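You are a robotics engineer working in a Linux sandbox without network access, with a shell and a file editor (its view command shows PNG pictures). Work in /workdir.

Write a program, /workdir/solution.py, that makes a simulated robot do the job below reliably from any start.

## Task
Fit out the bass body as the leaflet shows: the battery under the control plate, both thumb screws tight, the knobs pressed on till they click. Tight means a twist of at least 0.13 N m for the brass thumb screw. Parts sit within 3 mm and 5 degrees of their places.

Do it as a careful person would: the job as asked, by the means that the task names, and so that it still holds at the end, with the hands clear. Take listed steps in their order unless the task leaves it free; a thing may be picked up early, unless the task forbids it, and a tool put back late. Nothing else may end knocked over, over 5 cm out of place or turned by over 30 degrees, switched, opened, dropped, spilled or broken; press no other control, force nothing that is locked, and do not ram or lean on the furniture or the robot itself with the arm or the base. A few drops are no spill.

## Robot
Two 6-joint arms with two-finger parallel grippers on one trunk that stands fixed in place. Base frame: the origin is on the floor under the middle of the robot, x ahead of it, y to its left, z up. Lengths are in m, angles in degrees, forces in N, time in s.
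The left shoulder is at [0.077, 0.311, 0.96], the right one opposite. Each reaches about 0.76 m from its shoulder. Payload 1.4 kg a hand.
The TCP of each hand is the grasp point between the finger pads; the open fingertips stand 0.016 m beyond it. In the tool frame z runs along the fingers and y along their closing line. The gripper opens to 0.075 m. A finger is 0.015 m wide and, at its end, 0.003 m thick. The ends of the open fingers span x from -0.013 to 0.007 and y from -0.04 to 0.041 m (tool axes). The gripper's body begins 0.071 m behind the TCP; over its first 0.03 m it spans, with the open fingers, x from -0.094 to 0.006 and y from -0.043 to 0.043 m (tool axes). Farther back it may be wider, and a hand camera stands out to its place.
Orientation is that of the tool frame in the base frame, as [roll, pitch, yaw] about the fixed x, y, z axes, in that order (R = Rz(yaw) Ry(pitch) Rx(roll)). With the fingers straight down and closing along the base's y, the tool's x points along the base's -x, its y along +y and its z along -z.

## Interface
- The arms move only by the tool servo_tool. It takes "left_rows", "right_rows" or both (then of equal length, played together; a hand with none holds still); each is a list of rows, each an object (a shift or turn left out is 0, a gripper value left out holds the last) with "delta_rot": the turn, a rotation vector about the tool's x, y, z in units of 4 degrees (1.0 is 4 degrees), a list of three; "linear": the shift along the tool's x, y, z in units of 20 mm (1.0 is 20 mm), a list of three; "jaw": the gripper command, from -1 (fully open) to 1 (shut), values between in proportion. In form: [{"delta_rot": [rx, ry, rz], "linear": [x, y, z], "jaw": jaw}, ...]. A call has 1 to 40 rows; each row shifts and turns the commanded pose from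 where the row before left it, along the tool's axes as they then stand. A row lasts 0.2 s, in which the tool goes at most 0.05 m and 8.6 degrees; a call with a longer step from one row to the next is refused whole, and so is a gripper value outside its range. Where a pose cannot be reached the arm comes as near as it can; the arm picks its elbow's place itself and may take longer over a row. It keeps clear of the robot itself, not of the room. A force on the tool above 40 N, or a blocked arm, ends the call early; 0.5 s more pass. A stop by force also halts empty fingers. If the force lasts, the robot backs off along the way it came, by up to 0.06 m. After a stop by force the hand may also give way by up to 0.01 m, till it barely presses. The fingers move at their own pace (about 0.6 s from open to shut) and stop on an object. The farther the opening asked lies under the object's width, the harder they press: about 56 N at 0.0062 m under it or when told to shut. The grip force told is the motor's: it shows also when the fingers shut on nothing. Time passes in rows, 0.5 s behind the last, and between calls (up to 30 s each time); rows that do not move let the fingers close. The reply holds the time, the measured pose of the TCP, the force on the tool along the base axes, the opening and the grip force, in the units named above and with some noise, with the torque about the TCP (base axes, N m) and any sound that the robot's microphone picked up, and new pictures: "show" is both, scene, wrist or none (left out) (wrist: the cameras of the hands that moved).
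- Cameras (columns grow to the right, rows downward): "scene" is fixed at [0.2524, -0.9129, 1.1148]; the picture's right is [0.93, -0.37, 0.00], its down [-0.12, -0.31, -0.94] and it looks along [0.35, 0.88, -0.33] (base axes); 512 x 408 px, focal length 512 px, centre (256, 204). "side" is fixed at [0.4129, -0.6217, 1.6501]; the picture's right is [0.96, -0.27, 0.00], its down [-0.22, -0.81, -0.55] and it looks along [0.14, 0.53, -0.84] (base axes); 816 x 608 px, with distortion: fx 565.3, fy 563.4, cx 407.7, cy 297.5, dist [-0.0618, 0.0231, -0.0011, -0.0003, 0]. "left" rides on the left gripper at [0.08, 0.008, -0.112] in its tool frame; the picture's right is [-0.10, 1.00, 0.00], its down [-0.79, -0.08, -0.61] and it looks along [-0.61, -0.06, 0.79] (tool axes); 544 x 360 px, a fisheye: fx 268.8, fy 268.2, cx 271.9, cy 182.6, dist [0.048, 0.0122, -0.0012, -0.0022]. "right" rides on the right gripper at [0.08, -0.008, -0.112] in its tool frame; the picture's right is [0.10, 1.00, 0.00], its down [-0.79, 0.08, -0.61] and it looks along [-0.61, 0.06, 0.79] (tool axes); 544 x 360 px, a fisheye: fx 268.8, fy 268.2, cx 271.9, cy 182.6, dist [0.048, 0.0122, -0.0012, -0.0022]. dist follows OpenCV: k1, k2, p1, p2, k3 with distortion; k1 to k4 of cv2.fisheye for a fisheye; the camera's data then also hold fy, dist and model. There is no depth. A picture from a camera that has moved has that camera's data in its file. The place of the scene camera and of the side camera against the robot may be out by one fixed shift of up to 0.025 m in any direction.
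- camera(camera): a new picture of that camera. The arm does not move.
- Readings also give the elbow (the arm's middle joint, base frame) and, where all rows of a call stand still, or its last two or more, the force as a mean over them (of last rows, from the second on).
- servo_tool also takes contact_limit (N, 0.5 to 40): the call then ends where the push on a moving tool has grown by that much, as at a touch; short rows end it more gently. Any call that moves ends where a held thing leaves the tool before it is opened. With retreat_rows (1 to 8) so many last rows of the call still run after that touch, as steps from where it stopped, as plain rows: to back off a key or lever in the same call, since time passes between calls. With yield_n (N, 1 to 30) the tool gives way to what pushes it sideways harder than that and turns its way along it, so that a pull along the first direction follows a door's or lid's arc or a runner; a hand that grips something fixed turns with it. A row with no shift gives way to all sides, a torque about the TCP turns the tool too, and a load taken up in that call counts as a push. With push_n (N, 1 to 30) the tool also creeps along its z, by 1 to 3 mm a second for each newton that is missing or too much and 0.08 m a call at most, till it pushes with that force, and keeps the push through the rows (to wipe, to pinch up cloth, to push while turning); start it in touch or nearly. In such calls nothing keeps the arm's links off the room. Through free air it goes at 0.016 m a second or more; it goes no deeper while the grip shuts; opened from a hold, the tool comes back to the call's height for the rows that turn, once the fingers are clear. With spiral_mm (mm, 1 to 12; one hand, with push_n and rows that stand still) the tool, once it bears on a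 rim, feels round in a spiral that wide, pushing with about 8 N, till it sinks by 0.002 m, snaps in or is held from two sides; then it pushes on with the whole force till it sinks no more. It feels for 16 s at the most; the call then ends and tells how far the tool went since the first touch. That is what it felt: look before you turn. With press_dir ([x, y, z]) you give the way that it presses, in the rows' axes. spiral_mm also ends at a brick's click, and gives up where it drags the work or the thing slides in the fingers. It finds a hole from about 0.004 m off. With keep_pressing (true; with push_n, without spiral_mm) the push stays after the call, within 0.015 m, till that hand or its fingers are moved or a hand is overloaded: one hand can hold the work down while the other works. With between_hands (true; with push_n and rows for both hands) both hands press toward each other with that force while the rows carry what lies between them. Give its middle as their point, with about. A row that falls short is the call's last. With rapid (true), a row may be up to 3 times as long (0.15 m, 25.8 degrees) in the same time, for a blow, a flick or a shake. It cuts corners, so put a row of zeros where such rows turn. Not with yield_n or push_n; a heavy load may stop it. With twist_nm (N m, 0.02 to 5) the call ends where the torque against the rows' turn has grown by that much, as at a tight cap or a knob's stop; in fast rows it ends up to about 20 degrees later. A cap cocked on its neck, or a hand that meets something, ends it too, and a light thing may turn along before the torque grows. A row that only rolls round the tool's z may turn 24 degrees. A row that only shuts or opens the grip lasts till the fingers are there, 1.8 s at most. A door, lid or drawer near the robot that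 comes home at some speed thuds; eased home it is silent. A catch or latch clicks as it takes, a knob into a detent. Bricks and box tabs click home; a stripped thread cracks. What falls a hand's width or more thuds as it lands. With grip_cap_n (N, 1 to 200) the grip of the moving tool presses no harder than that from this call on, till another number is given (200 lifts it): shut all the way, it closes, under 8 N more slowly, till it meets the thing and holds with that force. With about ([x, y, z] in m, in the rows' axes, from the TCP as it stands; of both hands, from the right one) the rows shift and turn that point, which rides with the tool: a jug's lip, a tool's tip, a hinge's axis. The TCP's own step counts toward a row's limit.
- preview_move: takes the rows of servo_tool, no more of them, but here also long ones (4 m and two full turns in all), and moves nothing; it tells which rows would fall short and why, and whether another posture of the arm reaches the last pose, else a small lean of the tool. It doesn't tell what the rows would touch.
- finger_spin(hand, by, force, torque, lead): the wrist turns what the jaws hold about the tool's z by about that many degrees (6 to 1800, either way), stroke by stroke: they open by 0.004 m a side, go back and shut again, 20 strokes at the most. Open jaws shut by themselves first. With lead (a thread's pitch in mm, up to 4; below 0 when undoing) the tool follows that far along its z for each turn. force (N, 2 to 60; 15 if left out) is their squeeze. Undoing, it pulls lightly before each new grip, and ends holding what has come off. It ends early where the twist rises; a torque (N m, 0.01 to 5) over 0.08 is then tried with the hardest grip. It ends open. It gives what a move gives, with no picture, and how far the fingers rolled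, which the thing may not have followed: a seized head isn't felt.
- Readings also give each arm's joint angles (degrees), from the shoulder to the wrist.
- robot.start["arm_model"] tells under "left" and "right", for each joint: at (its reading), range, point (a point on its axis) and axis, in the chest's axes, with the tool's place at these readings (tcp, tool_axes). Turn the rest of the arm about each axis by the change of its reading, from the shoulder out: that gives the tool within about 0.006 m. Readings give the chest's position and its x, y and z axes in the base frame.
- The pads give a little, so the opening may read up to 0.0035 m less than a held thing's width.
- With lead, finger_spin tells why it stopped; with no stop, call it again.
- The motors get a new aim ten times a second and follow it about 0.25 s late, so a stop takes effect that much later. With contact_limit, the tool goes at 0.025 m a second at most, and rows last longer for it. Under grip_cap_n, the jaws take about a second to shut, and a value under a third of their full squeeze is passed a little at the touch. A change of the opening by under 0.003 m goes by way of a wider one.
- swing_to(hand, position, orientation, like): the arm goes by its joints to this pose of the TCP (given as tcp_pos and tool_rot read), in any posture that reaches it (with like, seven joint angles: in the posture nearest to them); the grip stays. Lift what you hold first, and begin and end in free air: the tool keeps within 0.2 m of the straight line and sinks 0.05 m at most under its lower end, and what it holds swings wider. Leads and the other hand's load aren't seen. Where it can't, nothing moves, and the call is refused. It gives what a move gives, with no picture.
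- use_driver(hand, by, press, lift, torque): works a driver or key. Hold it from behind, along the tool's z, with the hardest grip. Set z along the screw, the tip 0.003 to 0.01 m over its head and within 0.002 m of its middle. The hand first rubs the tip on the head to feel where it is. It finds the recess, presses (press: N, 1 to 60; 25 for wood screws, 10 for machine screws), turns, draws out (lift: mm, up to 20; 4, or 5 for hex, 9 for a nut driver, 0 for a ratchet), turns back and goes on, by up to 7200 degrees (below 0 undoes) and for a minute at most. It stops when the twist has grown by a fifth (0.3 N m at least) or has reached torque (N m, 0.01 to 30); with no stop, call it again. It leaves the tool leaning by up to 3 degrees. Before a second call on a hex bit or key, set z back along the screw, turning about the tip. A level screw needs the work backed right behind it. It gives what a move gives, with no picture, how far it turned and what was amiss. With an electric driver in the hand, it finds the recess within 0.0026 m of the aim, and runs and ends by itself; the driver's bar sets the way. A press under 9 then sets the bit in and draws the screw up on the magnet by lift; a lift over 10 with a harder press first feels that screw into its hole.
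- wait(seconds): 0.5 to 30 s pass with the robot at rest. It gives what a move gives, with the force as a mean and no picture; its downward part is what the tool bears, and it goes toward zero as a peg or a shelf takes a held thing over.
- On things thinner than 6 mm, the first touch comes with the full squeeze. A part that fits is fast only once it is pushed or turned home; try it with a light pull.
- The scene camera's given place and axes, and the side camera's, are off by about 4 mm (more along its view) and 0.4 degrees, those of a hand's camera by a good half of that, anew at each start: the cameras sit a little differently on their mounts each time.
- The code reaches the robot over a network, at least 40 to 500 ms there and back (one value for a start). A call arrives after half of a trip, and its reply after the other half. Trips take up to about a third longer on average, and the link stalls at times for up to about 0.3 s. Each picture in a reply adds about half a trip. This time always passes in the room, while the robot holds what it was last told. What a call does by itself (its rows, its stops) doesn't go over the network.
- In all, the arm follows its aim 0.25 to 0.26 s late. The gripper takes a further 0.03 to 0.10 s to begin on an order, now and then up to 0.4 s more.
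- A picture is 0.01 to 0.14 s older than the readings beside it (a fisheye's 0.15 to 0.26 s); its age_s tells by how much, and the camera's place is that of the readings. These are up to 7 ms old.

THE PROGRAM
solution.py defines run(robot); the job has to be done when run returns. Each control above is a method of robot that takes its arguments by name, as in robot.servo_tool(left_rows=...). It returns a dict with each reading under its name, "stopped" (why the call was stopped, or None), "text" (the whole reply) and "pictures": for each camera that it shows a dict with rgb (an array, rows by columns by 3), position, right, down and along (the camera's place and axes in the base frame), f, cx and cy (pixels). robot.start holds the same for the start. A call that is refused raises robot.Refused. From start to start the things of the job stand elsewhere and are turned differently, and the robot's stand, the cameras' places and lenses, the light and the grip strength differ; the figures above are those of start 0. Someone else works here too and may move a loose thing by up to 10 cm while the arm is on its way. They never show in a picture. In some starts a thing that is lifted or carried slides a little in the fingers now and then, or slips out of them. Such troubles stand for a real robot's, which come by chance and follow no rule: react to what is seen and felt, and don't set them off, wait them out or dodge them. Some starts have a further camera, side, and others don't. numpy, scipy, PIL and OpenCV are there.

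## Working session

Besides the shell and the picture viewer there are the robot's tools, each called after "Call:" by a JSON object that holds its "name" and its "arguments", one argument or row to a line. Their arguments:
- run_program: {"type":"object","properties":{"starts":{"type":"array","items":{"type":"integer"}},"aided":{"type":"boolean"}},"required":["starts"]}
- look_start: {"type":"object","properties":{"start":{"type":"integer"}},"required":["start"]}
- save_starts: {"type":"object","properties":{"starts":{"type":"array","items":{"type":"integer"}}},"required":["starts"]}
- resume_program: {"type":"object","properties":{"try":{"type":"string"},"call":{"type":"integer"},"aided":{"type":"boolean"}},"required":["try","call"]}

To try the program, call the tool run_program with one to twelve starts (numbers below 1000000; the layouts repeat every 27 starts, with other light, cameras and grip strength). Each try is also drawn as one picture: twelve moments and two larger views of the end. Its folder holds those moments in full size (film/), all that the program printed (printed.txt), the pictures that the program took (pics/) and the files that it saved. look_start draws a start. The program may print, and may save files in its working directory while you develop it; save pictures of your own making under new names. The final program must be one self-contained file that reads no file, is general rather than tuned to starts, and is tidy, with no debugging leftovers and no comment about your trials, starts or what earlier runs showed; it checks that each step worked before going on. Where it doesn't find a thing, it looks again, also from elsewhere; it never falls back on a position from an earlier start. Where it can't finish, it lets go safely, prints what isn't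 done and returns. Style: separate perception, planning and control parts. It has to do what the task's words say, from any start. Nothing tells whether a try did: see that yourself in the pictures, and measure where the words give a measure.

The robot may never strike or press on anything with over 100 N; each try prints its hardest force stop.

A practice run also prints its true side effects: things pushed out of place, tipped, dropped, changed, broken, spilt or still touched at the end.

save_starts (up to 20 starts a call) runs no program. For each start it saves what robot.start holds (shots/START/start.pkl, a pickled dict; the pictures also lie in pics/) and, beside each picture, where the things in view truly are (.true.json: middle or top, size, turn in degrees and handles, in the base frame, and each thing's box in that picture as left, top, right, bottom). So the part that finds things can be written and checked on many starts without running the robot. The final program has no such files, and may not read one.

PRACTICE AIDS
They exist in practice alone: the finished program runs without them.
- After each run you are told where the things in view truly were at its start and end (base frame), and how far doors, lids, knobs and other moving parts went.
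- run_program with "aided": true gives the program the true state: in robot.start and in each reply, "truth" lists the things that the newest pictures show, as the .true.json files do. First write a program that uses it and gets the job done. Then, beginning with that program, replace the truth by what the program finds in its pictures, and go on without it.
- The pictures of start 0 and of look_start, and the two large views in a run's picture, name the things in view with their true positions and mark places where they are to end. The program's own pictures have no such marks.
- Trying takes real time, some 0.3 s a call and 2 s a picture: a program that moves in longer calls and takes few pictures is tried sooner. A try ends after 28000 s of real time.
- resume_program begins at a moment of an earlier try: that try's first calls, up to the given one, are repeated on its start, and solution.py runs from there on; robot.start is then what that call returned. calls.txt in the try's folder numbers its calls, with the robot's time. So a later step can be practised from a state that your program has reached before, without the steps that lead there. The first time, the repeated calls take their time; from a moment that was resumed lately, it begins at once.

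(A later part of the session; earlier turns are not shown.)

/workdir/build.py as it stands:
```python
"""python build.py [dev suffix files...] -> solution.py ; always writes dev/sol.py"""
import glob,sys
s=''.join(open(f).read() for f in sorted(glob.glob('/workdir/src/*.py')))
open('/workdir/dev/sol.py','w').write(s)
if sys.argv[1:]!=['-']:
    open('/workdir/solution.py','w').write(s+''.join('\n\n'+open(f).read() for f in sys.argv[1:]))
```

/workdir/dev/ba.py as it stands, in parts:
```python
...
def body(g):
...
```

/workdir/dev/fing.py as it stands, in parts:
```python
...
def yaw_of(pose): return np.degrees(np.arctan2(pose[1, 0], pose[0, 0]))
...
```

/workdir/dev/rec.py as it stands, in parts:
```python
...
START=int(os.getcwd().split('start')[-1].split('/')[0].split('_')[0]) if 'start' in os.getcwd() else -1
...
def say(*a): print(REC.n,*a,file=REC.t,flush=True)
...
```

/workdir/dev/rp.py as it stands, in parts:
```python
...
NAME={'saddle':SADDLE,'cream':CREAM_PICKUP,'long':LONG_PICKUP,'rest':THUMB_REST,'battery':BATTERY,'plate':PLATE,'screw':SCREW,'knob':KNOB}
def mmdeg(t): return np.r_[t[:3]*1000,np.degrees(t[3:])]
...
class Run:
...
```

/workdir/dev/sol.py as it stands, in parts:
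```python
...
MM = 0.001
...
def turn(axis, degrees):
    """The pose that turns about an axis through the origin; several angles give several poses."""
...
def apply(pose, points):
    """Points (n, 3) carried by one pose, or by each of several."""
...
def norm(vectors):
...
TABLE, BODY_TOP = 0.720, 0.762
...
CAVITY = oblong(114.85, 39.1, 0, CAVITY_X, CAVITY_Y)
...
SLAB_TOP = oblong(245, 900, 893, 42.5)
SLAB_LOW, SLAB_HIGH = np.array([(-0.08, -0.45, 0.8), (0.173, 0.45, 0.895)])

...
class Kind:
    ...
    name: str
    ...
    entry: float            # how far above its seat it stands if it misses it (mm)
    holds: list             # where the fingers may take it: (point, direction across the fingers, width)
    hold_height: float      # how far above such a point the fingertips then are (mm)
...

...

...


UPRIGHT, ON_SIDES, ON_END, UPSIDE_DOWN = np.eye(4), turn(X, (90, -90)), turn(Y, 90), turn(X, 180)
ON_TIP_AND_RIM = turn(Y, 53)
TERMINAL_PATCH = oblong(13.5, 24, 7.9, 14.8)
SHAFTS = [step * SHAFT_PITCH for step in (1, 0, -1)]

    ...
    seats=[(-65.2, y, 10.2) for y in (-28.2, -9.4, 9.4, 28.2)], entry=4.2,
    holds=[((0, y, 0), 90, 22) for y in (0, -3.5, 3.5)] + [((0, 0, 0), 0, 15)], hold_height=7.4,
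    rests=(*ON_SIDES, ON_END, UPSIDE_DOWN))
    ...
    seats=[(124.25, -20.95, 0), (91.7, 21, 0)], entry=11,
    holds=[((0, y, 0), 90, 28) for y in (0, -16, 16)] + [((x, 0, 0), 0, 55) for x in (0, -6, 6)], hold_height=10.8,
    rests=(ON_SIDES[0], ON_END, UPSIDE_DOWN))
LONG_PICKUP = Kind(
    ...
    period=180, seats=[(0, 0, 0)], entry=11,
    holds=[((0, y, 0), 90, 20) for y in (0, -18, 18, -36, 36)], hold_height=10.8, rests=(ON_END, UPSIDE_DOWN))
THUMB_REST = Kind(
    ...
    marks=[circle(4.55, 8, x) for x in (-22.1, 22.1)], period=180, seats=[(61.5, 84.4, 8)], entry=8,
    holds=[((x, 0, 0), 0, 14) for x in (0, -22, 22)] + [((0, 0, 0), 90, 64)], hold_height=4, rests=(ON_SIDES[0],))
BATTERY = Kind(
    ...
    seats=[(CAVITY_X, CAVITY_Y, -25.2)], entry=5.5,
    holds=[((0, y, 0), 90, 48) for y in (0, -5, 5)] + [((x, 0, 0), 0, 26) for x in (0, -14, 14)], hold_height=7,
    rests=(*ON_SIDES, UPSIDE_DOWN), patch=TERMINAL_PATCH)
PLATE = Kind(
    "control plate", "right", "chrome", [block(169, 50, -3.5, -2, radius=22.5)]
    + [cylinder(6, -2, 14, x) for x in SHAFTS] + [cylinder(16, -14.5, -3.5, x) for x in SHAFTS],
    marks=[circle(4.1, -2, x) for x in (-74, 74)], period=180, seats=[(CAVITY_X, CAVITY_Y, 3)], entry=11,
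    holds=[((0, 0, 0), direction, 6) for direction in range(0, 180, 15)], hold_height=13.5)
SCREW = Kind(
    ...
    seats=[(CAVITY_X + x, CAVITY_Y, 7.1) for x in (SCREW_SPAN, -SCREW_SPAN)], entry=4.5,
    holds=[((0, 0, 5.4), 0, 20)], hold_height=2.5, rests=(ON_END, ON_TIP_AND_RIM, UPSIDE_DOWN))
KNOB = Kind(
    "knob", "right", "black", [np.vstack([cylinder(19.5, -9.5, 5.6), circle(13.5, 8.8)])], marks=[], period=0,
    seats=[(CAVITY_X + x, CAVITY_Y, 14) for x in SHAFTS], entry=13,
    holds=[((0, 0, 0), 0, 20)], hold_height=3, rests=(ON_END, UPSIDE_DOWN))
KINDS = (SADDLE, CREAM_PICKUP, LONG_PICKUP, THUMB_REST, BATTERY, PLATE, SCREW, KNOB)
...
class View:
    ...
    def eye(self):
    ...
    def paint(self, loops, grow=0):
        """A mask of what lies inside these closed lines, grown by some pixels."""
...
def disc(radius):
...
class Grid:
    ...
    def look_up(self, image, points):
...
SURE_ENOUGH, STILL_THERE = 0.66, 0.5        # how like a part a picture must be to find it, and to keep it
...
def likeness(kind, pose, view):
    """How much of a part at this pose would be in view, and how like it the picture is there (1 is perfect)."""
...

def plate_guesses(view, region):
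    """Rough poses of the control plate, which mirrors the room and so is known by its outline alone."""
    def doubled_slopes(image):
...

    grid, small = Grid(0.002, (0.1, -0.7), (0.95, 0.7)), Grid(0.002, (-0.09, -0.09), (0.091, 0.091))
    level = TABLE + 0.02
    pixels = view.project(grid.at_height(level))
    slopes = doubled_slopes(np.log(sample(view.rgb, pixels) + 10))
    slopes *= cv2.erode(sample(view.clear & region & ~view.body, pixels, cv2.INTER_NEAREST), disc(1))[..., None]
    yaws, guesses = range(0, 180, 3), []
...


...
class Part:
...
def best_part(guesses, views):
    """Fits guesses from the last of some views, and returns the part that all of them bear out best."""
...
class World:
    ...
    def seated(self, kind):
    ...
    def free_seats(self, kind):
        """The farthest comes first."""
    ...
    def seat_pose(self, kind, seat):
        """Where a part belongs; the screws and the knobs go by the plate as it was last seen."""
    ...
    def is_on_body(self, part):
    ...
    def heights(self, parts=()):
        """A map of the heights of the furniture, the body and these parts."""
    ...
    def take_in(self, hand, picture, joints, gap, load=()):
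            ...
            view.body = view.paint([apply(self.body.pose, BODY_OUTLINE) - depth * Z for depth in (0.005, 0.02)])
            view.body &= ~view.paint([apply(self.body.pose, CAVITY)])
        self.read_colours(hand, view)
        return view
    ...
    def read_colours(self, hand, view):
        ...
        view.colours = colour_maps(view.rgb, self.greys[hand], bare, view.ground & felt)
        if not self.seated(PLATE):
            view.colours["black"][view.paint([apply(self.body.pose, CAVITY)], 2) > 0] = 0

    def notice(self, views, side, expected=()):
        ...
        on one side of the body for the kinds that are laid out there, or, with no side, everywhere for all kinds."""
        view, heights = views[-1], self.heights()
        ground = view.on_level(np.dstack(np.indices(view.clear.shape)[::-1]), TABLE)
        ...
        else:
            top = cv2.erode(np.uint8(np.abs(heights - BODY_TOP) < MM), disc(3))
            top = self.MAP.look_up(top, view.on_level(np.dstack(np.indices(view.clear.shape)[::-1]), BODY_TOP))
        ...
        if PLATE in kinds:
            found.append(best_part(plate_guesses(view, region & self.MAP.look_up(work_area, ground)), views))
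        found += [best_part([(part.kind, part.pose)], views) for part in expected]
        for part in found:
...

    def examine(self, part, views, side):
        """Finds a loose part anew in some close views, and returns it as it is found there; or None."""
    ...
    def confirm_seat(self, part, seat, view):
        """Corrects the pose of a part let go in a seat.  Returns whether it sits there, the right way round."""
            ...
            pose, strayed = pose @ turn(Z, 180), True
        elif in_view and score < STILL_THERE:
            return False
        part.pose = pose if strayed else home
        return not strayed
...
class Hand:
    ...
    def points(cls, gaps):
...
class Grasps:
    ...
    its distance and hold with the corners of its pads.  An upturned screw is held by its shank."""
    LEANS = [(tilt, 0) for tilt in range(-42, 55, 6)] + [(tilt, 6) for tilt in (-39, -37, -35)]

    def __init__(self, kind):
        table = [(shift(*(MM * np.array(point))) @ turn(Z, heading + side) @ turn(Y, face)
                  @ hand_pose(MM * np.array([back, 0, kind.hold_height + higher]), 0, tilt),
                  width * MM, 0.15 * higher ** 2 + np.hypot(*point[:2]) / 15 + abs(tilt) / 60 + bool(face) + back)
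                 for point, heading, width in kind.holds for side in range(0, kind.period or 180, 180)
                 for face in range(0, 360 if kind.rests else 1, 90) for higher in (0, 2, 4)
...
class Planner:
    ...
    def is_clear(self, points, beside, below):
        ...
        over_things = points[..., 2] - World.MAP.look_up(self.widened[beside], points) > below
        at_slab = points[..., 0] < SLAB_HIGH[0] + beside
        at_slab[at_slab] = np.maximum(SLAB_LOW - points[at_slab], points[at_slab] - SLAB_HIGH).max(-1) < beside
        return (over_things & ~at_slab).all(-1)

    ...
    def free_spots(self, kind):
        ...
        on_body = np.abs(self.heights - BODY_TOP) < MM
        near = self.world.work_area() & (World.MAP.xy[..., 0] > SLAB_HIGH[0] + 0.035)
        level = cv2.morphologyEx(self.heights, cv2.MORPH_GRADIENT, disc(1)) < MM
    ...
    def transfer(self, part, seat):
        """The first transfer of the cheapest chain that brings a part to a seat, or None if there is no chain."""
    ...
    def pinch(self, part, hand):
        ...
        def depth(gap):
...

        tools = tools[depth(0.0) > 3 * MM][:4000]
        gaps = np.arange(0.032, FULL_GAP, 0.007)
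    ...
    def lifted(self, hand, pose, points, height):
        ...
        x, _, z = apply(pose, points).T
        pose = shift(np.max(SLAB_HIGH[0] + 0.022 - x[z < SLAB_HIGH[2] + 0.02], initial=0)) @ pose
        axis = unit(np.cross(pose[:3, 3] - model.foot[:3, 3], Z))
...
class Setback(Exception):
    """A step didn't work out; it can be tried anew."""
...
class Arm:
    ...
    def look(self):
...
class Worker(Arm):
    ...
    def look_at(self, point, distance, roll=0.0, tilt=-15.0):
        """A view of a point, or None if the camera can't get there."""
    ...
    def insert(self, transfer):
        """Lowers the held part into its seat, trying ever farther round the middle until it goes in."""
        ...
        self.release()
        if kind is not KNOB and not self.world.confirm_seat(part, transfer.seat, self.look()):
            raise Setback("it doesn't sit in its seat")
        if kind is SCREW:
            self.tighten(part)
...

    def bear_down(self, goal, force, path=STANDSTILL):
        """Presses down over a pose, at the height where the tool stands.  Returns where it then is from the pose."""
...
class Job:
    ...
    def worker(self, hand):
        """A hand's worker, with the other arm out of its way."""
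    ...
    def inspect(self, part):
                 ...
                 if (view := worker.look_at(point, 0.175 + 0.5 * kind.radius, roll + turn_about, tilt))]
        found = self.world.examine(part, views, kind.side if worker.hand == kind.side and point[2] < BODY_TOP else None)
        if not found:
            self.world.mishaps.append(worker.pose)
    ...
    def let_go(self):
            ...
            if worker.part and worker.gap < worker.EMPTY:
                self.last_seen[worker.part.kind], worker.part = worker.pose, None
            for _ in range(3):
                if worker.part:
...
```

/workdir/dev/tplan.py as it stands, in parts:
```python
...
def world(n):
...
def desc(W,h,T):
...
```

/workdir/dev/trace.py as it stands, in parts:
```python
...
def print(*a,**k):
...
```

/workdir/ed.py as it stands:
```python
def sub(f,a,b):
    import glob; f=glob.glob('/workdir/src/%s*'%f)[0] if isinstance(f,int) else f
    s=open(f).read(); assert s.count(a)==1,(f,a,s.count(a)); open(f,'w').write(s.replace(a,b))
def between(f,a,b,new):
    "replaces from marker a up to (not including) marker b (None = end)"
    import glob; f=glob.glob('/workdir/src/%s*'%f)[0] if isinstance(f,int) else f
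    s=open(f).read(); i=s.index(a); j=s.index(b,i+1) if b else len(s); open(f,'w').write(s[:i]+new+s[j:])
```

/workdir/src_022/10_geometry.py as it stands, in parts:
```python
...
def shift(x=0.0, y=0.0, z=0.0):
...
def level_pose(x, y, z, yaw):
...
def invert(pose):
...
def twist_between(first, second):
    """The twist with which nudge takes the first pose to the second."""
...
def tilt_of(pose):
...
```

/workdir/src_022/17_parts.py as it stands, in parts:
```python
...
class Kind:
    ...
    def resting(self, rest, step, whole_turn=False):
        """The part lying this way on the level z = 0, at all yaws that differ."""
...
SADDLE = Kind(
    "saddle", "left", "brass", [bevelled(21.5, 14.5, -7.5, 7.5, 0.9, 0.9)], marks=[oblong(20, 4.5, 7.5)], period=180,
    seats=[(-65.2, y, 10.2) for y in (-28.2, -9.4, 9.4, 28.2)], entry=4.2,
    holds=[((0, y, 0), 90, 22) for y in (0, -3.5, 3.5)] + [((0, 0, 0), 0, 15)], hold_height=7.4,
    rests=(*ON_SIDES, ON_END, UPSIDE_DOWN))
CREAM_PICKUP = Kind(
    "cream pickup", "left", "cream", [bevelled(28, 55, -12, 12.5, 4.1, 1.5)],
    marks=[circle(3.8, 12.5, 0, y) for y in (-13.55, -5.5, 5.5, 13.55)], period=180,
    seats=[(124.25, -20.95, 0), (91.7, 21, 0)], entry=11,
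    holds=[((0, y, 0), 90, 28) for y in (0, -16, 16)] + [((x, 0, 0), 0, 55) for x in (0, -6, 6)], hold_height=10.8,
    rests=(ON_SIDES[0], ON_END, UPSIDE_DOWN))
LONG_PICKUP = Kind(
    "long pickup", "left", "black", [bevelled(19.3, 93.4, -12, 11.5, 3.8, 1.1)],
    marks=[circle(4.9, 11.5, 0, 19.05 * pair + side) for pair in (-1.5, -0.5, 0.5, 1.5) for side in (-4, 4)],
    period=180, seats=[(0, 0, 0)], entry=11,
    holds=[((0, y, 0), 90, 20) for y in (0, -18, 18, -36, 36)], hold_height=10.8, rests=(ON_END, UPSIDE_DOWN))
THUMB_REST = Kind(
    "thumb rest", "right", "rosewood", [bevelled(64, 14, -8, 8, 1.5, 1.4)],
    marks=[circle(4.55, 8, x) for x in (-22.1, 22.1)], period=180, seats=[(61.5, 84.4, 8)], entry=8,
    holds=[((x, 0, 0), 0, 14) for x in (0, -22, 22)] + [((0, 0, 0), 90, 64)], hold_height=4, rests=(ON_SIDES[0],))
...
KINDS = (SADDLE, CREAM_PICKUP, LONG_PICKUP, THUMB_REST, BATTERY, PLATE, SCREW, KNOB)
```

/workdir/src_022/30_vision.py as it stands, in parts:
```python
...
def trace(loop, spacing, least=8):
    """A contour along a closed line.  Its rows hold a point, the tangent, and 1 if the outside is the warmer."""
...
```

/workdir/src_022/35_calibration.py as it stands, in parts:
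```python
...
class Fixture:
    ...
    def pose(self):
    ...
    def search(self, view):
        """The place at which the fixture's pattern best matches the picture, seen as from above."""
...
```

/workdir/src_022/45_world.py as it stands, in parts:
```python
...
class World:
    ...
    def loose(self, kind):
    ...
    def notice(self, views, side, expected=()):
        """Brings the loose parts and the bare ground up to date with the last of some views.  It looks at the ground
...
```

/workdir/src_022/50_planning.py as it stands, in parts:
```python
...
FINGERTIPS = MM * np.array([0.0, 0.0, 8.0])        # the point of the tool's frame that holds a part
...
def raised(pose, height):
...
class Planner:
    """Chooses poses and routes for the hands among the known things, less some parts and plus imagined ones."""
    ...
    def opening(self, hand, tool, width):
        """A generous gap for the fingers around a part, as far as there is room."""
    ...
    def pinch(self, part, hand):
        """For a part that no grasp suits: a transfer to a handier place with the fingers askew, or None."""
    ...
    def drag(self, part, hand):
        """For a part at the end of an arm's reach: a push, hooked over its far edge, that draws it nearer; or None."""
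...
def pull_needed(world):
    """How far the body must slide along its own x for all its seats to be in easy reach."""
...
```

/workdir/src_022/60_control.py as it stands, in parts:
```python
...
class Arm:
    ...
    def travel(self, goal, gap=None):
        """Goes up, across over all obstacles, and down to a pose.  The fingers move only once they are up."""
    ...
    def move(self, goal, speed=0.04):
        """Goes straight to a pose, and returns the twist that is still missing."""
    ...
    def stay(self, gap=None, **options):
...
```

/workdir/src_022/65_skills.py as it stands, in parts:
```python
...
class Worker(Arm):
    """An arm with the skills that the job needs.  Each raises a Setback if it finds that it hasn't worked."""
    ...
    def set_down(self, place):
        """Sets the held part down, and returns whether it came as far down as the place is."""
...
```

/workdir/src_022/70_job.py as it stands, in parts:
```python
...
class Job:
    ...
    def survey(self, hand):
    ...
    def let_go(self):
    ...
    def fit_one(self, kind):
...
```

```bash
cd /workdir; cat > /tmp/e1.py <<'EOF'
import sys; sys.path.insert(0,'/workdir')
from ed import *
# A
sub(17,"holds: list             # where the fingers may take it: (point, direction across the fingers, width)","holds: list             # where the fingers may take it: (point, turn from closing along y, width)")
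sub(17,"ON_TIP_AND_RIM = turn(Y, 53)\n","ON_TIP_AND_RIM = turn(Y, 53)\nALONG_X, ALONG_Y, ALONG_Z = turn(Z, 90), np.eye(4), turn(X, (90, -90))\n")
sub(17,"holds=[((0, y, 0), 90, 22) for y in (0, -3.5, 3.5)] + [((0, 0, 0), 0, 15)]","holds=[((0, y, 0), ALONG_X, 22) for y in (0, -3.5, 3.5)] + [((0, 0, 0), ALONG_Y, 15)]")
sub(17,"""holds=[((0, y, 0), 90, 28) for y in (0, -16, 16)] + [((x, 0, 0), 0, 55) for x in (0, -6, 6)], hold_height=10.8,
    rests=""","""holds=[((0, y, 0), ALONG_X, 28) for y in (0, -16, 16)] + [((x, 0, 0), ALONG_Y, 55) for x in (0, -6, 6)],
    hold_height=10.8, rests=""")
sub(17,"holds=[((0, y, 0), 90, 20) for y in (0, -18, 18, -36, 36)], hold_height=10.8, rests=(ON_END, UPSIDE_DOWN))",
"""holds=[((0, y, 0), ALONG_X, 20) for y in (0, -18, 18, -36, 36)]
    + [((0, y, 0), closing, 24) for y in (-36, 36) for closing in ALONG_Z],
    hold_height=10.8, rests=(ON_SIDES[0], ON_END, UPSIDE_DOWN))""")
sub(17,"holds=[((x, 0, 0), 0, 14) for x in (0, -22, 22)] + [((0, 0, 0), 90, 64)], hold_height=4, rests","holds=[((x, 0, 0), ALONG_Y, 14) for x in (0, -22, 22)] + [((0, 0, 0), ALONG_X, 64)], hold_height=4,\n    rests")
sub(17,"""holds=[((0, y, 0), 90, 48) for y in (0, -5, 5)] + [((x, 0, 0), 0, 26) for x in (0, -14, 14)], hold_height=7,
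    rests=""","""holds=[((0, y, 0), ALONG_X, 48) for y in (0, -5, 5)] + [((x, 0, 0), ALONG_Y, 26) for x in (0, -14, 14)],
    hold_height=7, rests=""")
sub(17,"holds=[((0, 0, 0), direction, 6) for direction in range(0, 180, 15)]","holds=[((0, 0, 0), turn(Z, yaw), 6) for yaw in range(0, 180, 15)]")
sub(17,"holds=[((0, 0, 5.4), 0, 20)]","holds=[((0, 0, 5.4), ALONG_Y, 20)]")
sub(17,"holds=[((0, 0, 0), 0, 20)], hold_height=3","holds=[((0, 0, 0), ALONG_Y, 20)], hold_height=3")
sub(50,"turn(Z, heading + side) @ turn(Y, face)","turn(Z, side) @ closing @ turn(Y, face)")
sub(50,"for point, heading, width in kind.holds","for point, closing, width in kind.holds")
# C
sub(15,"(0.173, 0.45, 0.895)","(0.165, 0.45, 0.895)")
sub(50,"""        at_slab = points[..., 0] < SLAB_HIGH[0] + beside
        at_slab[at_slab] = np.maximum(SLAB_LOW - points[at_slab], points[at_slab] - SLAB_HIGH).max(-1) < beside
""","""        low, high = SLAB_LOW - beside, SLAB_HIGH + beside * (1 + X)
        at_slab = points[..., 0] < high[0]
        at_slab[at_slab] = ((low < points[at_slab]) & (points[at_slab] < high)).all(-1)
""")
sub(50,"SLAB_HIGH[0] + 0.035","SLAB_HIGH[0] + 0.043")
sub(50,"SLAB_HIGH[0] + 0.022","SLAB_HIGH[0] + 0.04")
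sub(50,"[(tilt, 6) for tilt in (-39, -37, -35)]","[(tilt, 5) for tilt in (-39, -37, -35)]")
sub(50,"tools = tools[depth(0.0) > 3 * MM][:4000]","tools = tools[depth(0.0) > (6 if part.kind is KNOB else 3) * MM][:4000]")
# B
sub(70,"""                self.last_seen[worker.part.kind], worker.part = worker.pose, None
""","""                self.world.suppose_fallen(worker.part.kind, worker.pose @ worker.hold)
                self.last_seen[worker.part.kind], worker.part = worker.pose, None
""")
sub(70,"""        found = self.world.examine(part, views, kind.side if worker.hand == kind.side and point[2] < BODY_TOP else None)
""","""        is_astray = worker.hand != kind.side or self.world.is_on_body(part)
        found = self.world.examine(part, views, None if is_astray else kind.side)
""")
sub(45,"""    def examine(self""",'''    def suppose_fallen(self, kind, pose):
        """Takes a part that was lost at a pose right over a free seat to lie in it, until that has been looked at."""
        homes = (self.seat_pose(kind, seat) for seat in self.free_seats(kind))
        self.parts += [Part(kind, home) for home in homes if norm((home - pose)[:2, 3]) < 9 * MM]

    def examine(self''')
sub(45,"""            view.body &= ~view.paint([apply(self.body.pose, CAVITY)])
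""","""            if not self.seated(PLATE):
                view.body &= ~view.paint([apply(self.body.pose, CAVITY)])
""")
sub(45,"view, heights = views[-1], self.heights()","view, heights = views[-1], self.heights(self.seated(PLATE))")
sub(45,"np.abs(heights - BODY_TOP) < MM), disc(3))","np.abs(heights - BODY_TOP) < 2 * MM), disc(3))")
sub(45,"""            found.append(best_part(plate_guesses(view, region & self.MAP.look_up(work_area, ground)), views))
""","""            guesses = plate_guesses(view, region & self.MAP.look_up(work_area, ground) & ~view.body, TABLE + 0.02)
            guesses += [] if side else plate_guesses(view, view.body, BODY_TOP + 0.007)
            found.append(best_part(guesses, views))
""")
sub(40,'''def plate_guesses(view, region):
    """Rough poses of the control plate, which mirrors the room and so is known by its outline alone."""''','''def plate_guesses(view, region, level):
    """Rough poses of the control plate with its face at a level.  It mirrors the room, so only its outline tells."""''')
sub(40,"    level = TABLE + 0.02\n","")
sub(40,"view.clear & region & ~view.body, pixels","view.clear & region, pixels")
# D
sub(45,"elif in_view and score < STILL_THERE:\n            return False\n        part.pose = pose if strayed","elif in_view and score < (SURE_ENOUGH if kind.radius > 0.02 else STILL_THERE):\n            return False\n        part.pose = pose if strayed")
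sub(65,"""        if kind is not KNOB and not self.world.confirm_seat(part, transfer.seat, self.look()):
            raise Setback("it doesn't sit in its seat")
""","""        if kind is not KNOB:
            self.check_seat(part, transfer.seat)
""")
sub(65,"    def bear_down(self",'''    def check_seat(self, part, seat):
        """Looks at a part that has been let go in a seat, and again from higher up if the fingers hide it."""
        view, home = self.look(), self.world.seat_pose(part.kind, seat)
        in_view, _ = likeness(part.kind, home, view)
        if not in_view:
            view = self.look_at(home[:3, 3], 0.18) or view
        if not self.world.confirm_seat(part, seat, view):
            raise Setback("it doesn't sit in its seat")

    def bear_down(self''')
EOF
python /tmp/e1.py && python build.py - && awk 'length>120' dev/sol.py; cat dev/mock.py | head -70; sed -n 80,200p dev/trace.py
```

```text
"control-flow smoke test with an ideal fake robot and stubbed perception: mock.py layouts p_stop p_slip"
import sol; from tplan import *; import random,traceback
PS,PL=float(sys.argv[2]),float(sys.argv[3])
class Fake:
    class Refused(Exception): pass
    def __init__(s,n):
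        s.start=pickle.load(open(f'../shots/{n}/start.pkl','rb')); s.start.setdefault('text',''); s.T={h:read_tool(s.start,h) for h in HANDS}; s.g={h:.075 for h in HANDS}; s.w=0; s.n=0; s.legs=0; s.rows=0
    def rep(s,stop=None):
        r={'stopped':stop,'text':'commanded pose is now the measured one' if stop else '','pictures':s.start['pictures'],'heard':'snap'}; s.n+=1
        for h in HANDS: r.update({h+'_tcp_pos':s.T[h][:3,3].tolist(),h+'_tool_rot':Rotation.from_matrix(s.T[h][:3,:3]).as_euler('xyz',True).tolist(),h+'_finger_gap':s.g[h],h+'_wrist_torque':[0,0,.4*(s.g[h]<.02 and random.random()<.4)],h+'_wrist_force':[0,0,0]})
        return r
    def swing_to(s,**k): return s.rep()
    def servo_tool(s,**k):
        for h in HANDS:
            assert len(k.get(h+'_rows',[]))<=40
            for r in k.get(h+'_rows',[]):
                assert norm(r['linear'])<=2.5 and norm(r['delta_rot'])<=2.15,r; s.rows+=1
                s.T[h]=s.T[h]@make_pose(rotation_of(np.radians(r['delta_rot'])*4),np.array(r['linear'])*.02)
                if 'jaw' in r: assert -1<=r['jaw']<=1; s.g[h]=max((1-r['jaw'])/2*.075,min(s.w,s.g[h]))
            if h+'_rows' in k and s.g[h]==s.w and random.random()<PL: s.g[h]=0; return s.rep('slip')
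        return s.rep('force' if random.random()<PS else None)
def wrapm(o,n,f):
    old=getattr(o,n); setattr(o,n,lambda *a,**k:(f(*a,**k),old(*a,**k))[1])
wrapm(Worker,'pick',lambda a,p,t:setattr(a.robot,'w',max(t.width-.002,.002))); wrapm(Worker,'grip_head',lambda a,*t:setattr(a.robot,'w',.018)); wrapm(Worker,'push',lambda a,*t:setattr(a.robot,'w',-1))
World.take_in=lambda *a:'view'; sol.fit_part=lambda k,g,*a:g; sol.likeness=lambda *a:(1,.9)
def notice(W,views,side,expected=()):
    W.parts+=[p for p in expected if p not in W.parts]
    if not expected and random.random()<.3: W.parts+=[p for p in W.all if p not in W.parts]
wrapm(Planner,'pinch',lambda a,p,h:print('pinch@',np.round(p.pose[:3,3],3),end=' '))
World.notice=notice; World.sight_plate=lambda *a:0
sol.print=lambda *a: None if 'fitted' in a[0] and 'All' not in a[0] else print(*a,end=' | ')
for n in eval(sys.argv[1]):
    random.seed(n); R=Fake(n%27); W=world(n%27); W.all=list(W.parts); W.body.missing=False; W0=sol.World; t=time.time()
    class Pre(W0):
        def __new__(c,s): return W
    sol.World=Pre; print(n,end=' ')
    try: sol.run(R)
    except Exception: traceback.print_exc()
    sol.World=W0; print(R.n,'calls',R.rows,'rows %ds'%(time.time()-t),flush=True)
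@after(None,'better_fit')
def _(r,kind,pose,views,*fr):
    if (len(fr)>2 or fr[0][2,2]<1e-4) and not r[1]: return
    f=[fit_part(kind,pose,views,x) for x in fr]
    say(' holdfit' if len(fr)>2 else ' seatfit' if len(views)==1 else ' fit',SHORT[kind],'STRAYED'*int(r[1]),*['%.2f/%.2f %s'%(*likeness(kind,x,views[-1])[::-1],mmdeg(twist_between(pose,x))) for x in f],true(kind,r[0]))
@before(Worker,'sight_hold')
def _(a,e): CUR['e']=e
@after(Worker,'sight_hold')
def _(r,a,e): say(' hold',mmdeg(twist_between(a.pose@e,a.pose@a.hold)),true(a.part.kind,a.pose@a.hold))
@after(Pecks,'went_in')
def _(r,p,o,h): say(' PECK',o[:2]*1000,'%.1f'%(h[2]*1000),r,h[:2]*1000)
@after(Arm,'press')
def _(r,a,g,f,*x):
    if f[2]==0: say(' draw',f,(a.pose-g)[:3,3]*1000,a.reply[a.hand+'_wrist_force'])
@after(Worker,'bear_down')
def _(r,a,g,f,*x):
    if f>3: say(' press',f,r*1000,a.reply[a.hand+'_wrist_force'])
@after(World,'sight_plate')
def _(r,W,v):
    for p in W.seated(PLATE): say(' plate',mmdeg(twist_between(W.seat_pose(PLATE,0),p.pose))[[0,1,5]],np.round(likeness(PLATE,p.pose,v),2).tolist())
_run=run
def run(robot):
    robot=record(robot); t0=time.time()
    try: _run(robot)
    except Exception: say('CRASH',traceback.format_exc()); _print(traceback.format_exc()[-120:])
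    _print(REC.n,'calls, cpu %d s, wall %d s'%(time.process_time(),time.time()-t0))
```

```bash
cd /workdir/dev; export OMP_NUM_THREADS=1 OPENBLAS_NUM_THREADS=1; cat > n.py <<'EOF'
from tplan import *
# chains for the toppled long pickup and the knob by the slab
for n,rest,pos,yaw in ((8,ON_END,None,None),(8,ON_END,(.55,.5),30),(0,UPSIDE_DOWN,(.45,.45),80),(3,ON_END,None,None)):
    W=world(n); W.body.place[:2]+=pull_needed(W)*W.body.pose[:2,0]
    for k in (SADDLE,CREAM_PICKUP):
        for i,p in enumerate(W.loose(k)): p.seat=i; p.pose=W.seat_pose(k,i)
    part=W.loose(LONG_PICKUP)[0]; xy=part.pose[:2,3]-(.05,0)*np.array(n==8) if pos is None else pos
    z=float(W.MAP.look_up(W.heights(),np.r_[xy,0]))
    part.pose=shift(*xy,z)@turn(Z,yaw_of(part.pose) if yaw is None else yaw)@LONG_PICKUP.resting(rest,400)[0]; t=time.time(); print(n,np.round(part.pose[:3,3],3))
    for k in range(6):
        P=Planner(W,part); tr=P.transfer(part,0)
        if not tr:
            if (dr:=P.drag(part,'left')): print(' drag'); part.pose=shift(*dr.way)@part.pose; continue
            tr=P.pinch(part,'left')
            if not tr: print('none'); break
        print('  ',tr.hand,'pinch'*tr.pinch,tr.width,desc(W,tr.hand,part.pose@tr.grasp),'>',desc(W,tr.hand,tr.target@tr.grasp),np.round(apply(tr.grasp,FINGERTIPS)*1000),np.round(tr.target[:3,3],3),np.round(tr.target[2,:3]),'%.0fs'%(time.time()-t)); part.pose=tr.target
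        if tr.seat is not None: break
EOF
python n.py > /tmp/a.txt 2>&1 &
cat > n2.py <<'EOF'
from rp import *
from tplan import desc
R=Run('022',47); W,v,r=R.view(75)
p=min(W.loose(KNOB),key=lambda p:p.pose[0,3])
for x in (.172,.174,.175,.176,.177,.179,.182):
    p.pose=level_pose(x,-.206,.7295,0); P=Planner(W,p); tr=P.transfer(p,0) or P.pinch(p,'right')
    print(x,tr and ('pinch'*tr.pinch,desc(W,tr.hand,p.pose@tr.grasp),np.round(apply(tr.grasp,FINGERTIPS)*1000),P.opening('right',p.pose@tr.grasp,tr.width)))
R=Run('022',74); ks=sorted(k for k in R.V if k>60)[:12]; st=R.V[[k for k in ks if k<70][-1]]
for k in ks:
    if k<70: continue
    R.V[k]['state']=st['state']; W,v,r=R.view(k); W.parts=[q for q in W.parts if q.kind is not PLATE]; W.notice([v],None)
    h=best_part([(PLATE,W.seat_pose(PLATE,0))],[v])
    print(k,[(round(q.score,2),np.round(mmdeg(twist_between(W.seat_pose(PLATE,0),q.pose)))) for q in W.loose(PLATE)],'hyp %.2f'%h.score,np.round(likeness(PLATE,h.pose,v),2))
EOF
python n2.py; wait; cat /tmp/a.txt
```

```text
0.172 ('', 'r0.15 t-37 j6:15 m45', array([5., 0., 7.]), np.float64(0.044))
0.174 ('', 'r0.16 t-37 j6:15 m45', array([5., 0., 7.]), np.float64(0.044))
0.175 ('', 'r0.16 t-37 j6:15 m44', array([5., 0., 7.]), np.float64(0.044))
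0.176 ('', 'r0.16 t-35 j6:16 m47', array([5., 0., 3.]), np.float64(0.044))
0.177 ('', 'r0.16 t-35 j6:16 m47', array([5., 0., 3.]), np.float64(0.044))
0.179 ('', 'r0.16 t-36 j6:16 m46', array([0., 0., 5.]), np.float64(0.044))
0.182 ('', 'r0.16 t-36 j6:15 m45', array([0., 0., 5.]), np.float64(0.044))
72 [] hyp 0.53 [0.6  0.75]
74 [(np.float64(0.77), array([ 0., -1.,  4., -3.,  1.,  1.]))] hyp 0.84 [0.8  0.89]
76 [(np.float64(0.72), array([ 2., -2.,  2., -2.,  0.,  0.]))] hyp 0.79 [0.69 0.96]
78 [] hyp 0.00 [0. 0.]
80 [] hyp 0.40 [0.38 0.89]
82 [] hyp 0.00 [0. 0.]
84 [] hyp 0.00 [0. 0.]
86 [] hyp 0.54 [0.49 0.93]
88 [] hyp 0.00 [0. 0.]
91 [(np.float64(0.81), array([ 1., -1.,  3., -3.,  1., -0.]))] hyp 0.91 [0.98 0.91]
93 [(np.float64(0.66), array([ 2.,  1.,  6.,  3., -1.,  1.]))] hyp 0.76 [0.76 0.85]
8 [0.73 0.23 0.73]
   left pinch 0.044 r0.67 t52 j6:34 m18 > r0.38 t52 j6:88 m29 [-10.  36.  -5.] [0.43 0.45 0.73] [-1.  0.  0.] 1s
   left  0.024 r0.43 t-18 j6:-35 m12 > r0.52 t72 j6:-11 m32 [-11. -36.  -0.] [0.58 0.45 0.77] [ 0. -1.  0.] 11s
   left  0.02 r0.53 t-47 j6:-97 m20 > r0.52 t41 j6:55 m47 [ 0.  0. 11.] [0.48 0.   0.76] [0. 0. 1.] 11s
8 [0.55 0.5  0.73]
   left  0.024 r0.53 t18 j6:87 m4 > r0.29 t-71 j6:50 m21 [-11.  36.   0.] [0.36 0.27 0.77] [0. 1. 0.] 10s
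   left  0.02 r0.31 t-35 j6:12 m7 > r0.52 t54 j6:53 m39 [ 0.  0. 11.] [0.48 0.   0.76] [0. 0. 1.] 10s
0 [0.45 0.45 0.73]
   left  0.02 r0.40 t54 j6:29 m38 > r0.30 t-36 j6:73 m44 [ -0. -11.   0.] [0.36 0.27 0.77] [-0. -1.  0.] 10s
   left  0.02 r0.30 t-48 j6:-39 m24 > r0.49 t41 j6:62 m49 [ 0.  0. 11.] [0.48 0.05 0.76] [0. 0. 1.] 10s
3 [0.5  0.33 0.73]
   left  0.024 r0.45 t-17 j6:-69 m33 > r0.44 t72 j6:13 m20 [-11.  36.   0.] [0.48 0.49 0.77] [-0.  1.  0.] 10s
   left  0.02 r0.45 t-47 j6:94 m23 > r0.37 t41 j6:51 m46 [ 0.  0. 11.] [0.34 0.04 0.76] [ 0. -0.  1.] 10s
```

```bash
cd /workdir/dev; export OMP_NUM_THREADS=1 OPENBLAS_NUM_THREADS=1; cat > n.py <<'EOF'
from rp import *
import glob,re
for d in sorted(glob.glob(f'../runs/{sys.argv[1]}_start*')):
    n=int(d.split('start')[1]); tr=open(d+'/trace.txt').read(); end=int(re.search(r'(\d+) SURVEY left',tr).group(1))
    R=Run(sys.argv[1],n); parts=[]; out=[]
    for k in sorted(R.V):
        if k>end or R.V[k]['hand']!='left': continue
        R.V[k]['parts']=[([a for a in NAME if NAME[a] is p.kind][0],p.pose,p.score,p.seat) for p in parts]
        W,v,r=R.view(k)
        if W.trays['left'].found: W.notice([v],'left')
        parts=W.parts; out.append('/'.join('%d'%tilt_of(p.pose) for p in W.loose(LONG_PICKUP)) or '-')
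    print(n,*out,len(parts),flush=True)
EOF
python n.py 021 > /tmp/a.txt 2>&1 & python n.py 019; wait; cat /tmp/a.txt
```

```text
126 - - 0 0 0 0 0 0 0 7
27 - - - 0 0 0 0 0 0 7
28 - - - - - 0 0 0 0 7
29 - - - - 0 0 0 0 0 7
30 - - - 0 0 0 0 0 0 7
33 - - 0 0 0 0 0 0 0 7
34 - - - - - - 0 0 0 7
36 - - 0 0 0 0 0 0 0 7
42 - - - - - - 0 0 0 7
70 - - - 0 0 0 0 0 0 7
85 - - 0 0 0 0 0 0 0 7
89 - - - - - - 0 0 0 7
112 - - 0 0 0 0 0 0 0 7
116 - - - - - - 0 0 0 7
153 - - 0 0 0 0 0 0 0 7
32 - - - - - 0 0 0 0 7
37 - - - - - - 0 0 0 7
40 - - - 0 0 0 0 0 0 7
41 - - 0 0 0 0 0 0 0 7
44 - - 0 0 0 0 0 0 0 7
47 - - 0 0 0 0 0 0 0 7
48 - - - 0 0 0 0 0 0 7
61 - - 0 0 0 0 0 0 0 7
76 - - - - 0 0 0 0 0 7
```

```bash
cd /workdir; cat > dev/x5.py <<'EOF'
LIMIT=1900
L=START%27
SAB={11:'abc',24:'cba',12:'def',19:'fd',25:'gh',26:'hg'}.get(L,'')
KD=dict(zip('abcdefgh',KINDS))
TODO={KD[c]:[0,.04] if L in (11,12,25) else [.03,0] for c in SAB}
_ins=Worker.insert; FAKE=[]
def xins(self,transfer):
    kind=self.part.kind
    if FAKE: return self.set_down(transfer.target)
    if TODO.get(kind):
        d=TODO[kind].pop(); say('SABOTAGE',d); a=np.radians(START*47+KINDS.index(kind)*100)
        u=np.array([np.cos(a),abs(np.sin(a))*(-1 if kind is THUMB_REST else 1),0])
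        clear = (kind.entry + 3.5) * MM
        hover = max(clear + 0.016, BODY_TOP + 0.015 - apply(transfer.target, kind.corners)[:, 2].min())
        self.travel(shift(*u*d)@raised(transfer.target @ invert(self.hold), hover+.3*d))
        self.stay(self.gap+.012); self.stay(); self.move(raised(self.pose,.02)); self.stay(0.0); self.stay()
        raise Setback('dropped')
    return _ins(self,transfer)
Worker.insert=xins
Worker.tighten=lambda s,p:None
def one(j,kind,choose=None):
    W=j.world
    for n in range(8):
        j.search(kind)
        if not W.loose(kind): print(kind.name,'none'); return
        if choose and n==0:
            keep=min(W.loose(kind),key=lambda p:norm(p.pose[:2,3]-choose)); W.parts=[p for p in W.parts if p.kind is not kind or p is keep]
        elif SAB and n==0:
            for s,p in zip(W.free_seats(kind)[1:],W.loose(kind)[1:]): p.seat=s
        try:
            j.fit_one(kind); print(kind.name,'fitted'); return
        except Setback as s: print(kind.name,s); j.let_go()
def xrun(j):
    if 'a' not in SAB and L not in (3,5,9): j.survey('right')
    else: j.survey('left')
    if L in (3,5,9):
        W=j.world; p=W.loose(LONG_PICKUP)[0]; sp=W.seat_pose
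        pose=shift(*p.pose[:2,3],p.pose[2,3]-.012)@turn(Z,yaw_of(p.pose))@LONG_PICKUP.resting(UPSIDE_DOWN if L==9 else ON_END,400)[0]
        FAKE.append(1); W.seat_pose=lambda k,s:pose if k is LONG_PICKUP else sp(k,s); one(j,LONG_PICKUP); FAKE.clear(); del W.seat_pose
        say('TOPPLED'); W.parts=[q for q in W.parts if q.kind is not LONG_PICKUP]; one(j,LONG_PICKUP); return
    if L==20: one(j,PLATE); one(j,KNOB,(.18,-.2)); return
    if 'g' in SAB:
        one(j,PLATE)
    for c in SAB: one(j,KD[c])
Job.run=xrun
EOF
python build.py - && cd dev && python mock.py '[4]' 0.004 0.004 | tail -c 1500; cd ..; python build.py dev/rec.py dev/trace.py dev/x5.py; cp -r src src_023
```

```text
4 saddle: slip | cream pickup: force | battery: force | battery: slip | battery: force | a look was left out: force | thumb screw: slip | pinch@ [ 0.61 -0.31  0.73] All parts are fitted. | 867 calls 5157 rows 28s
```

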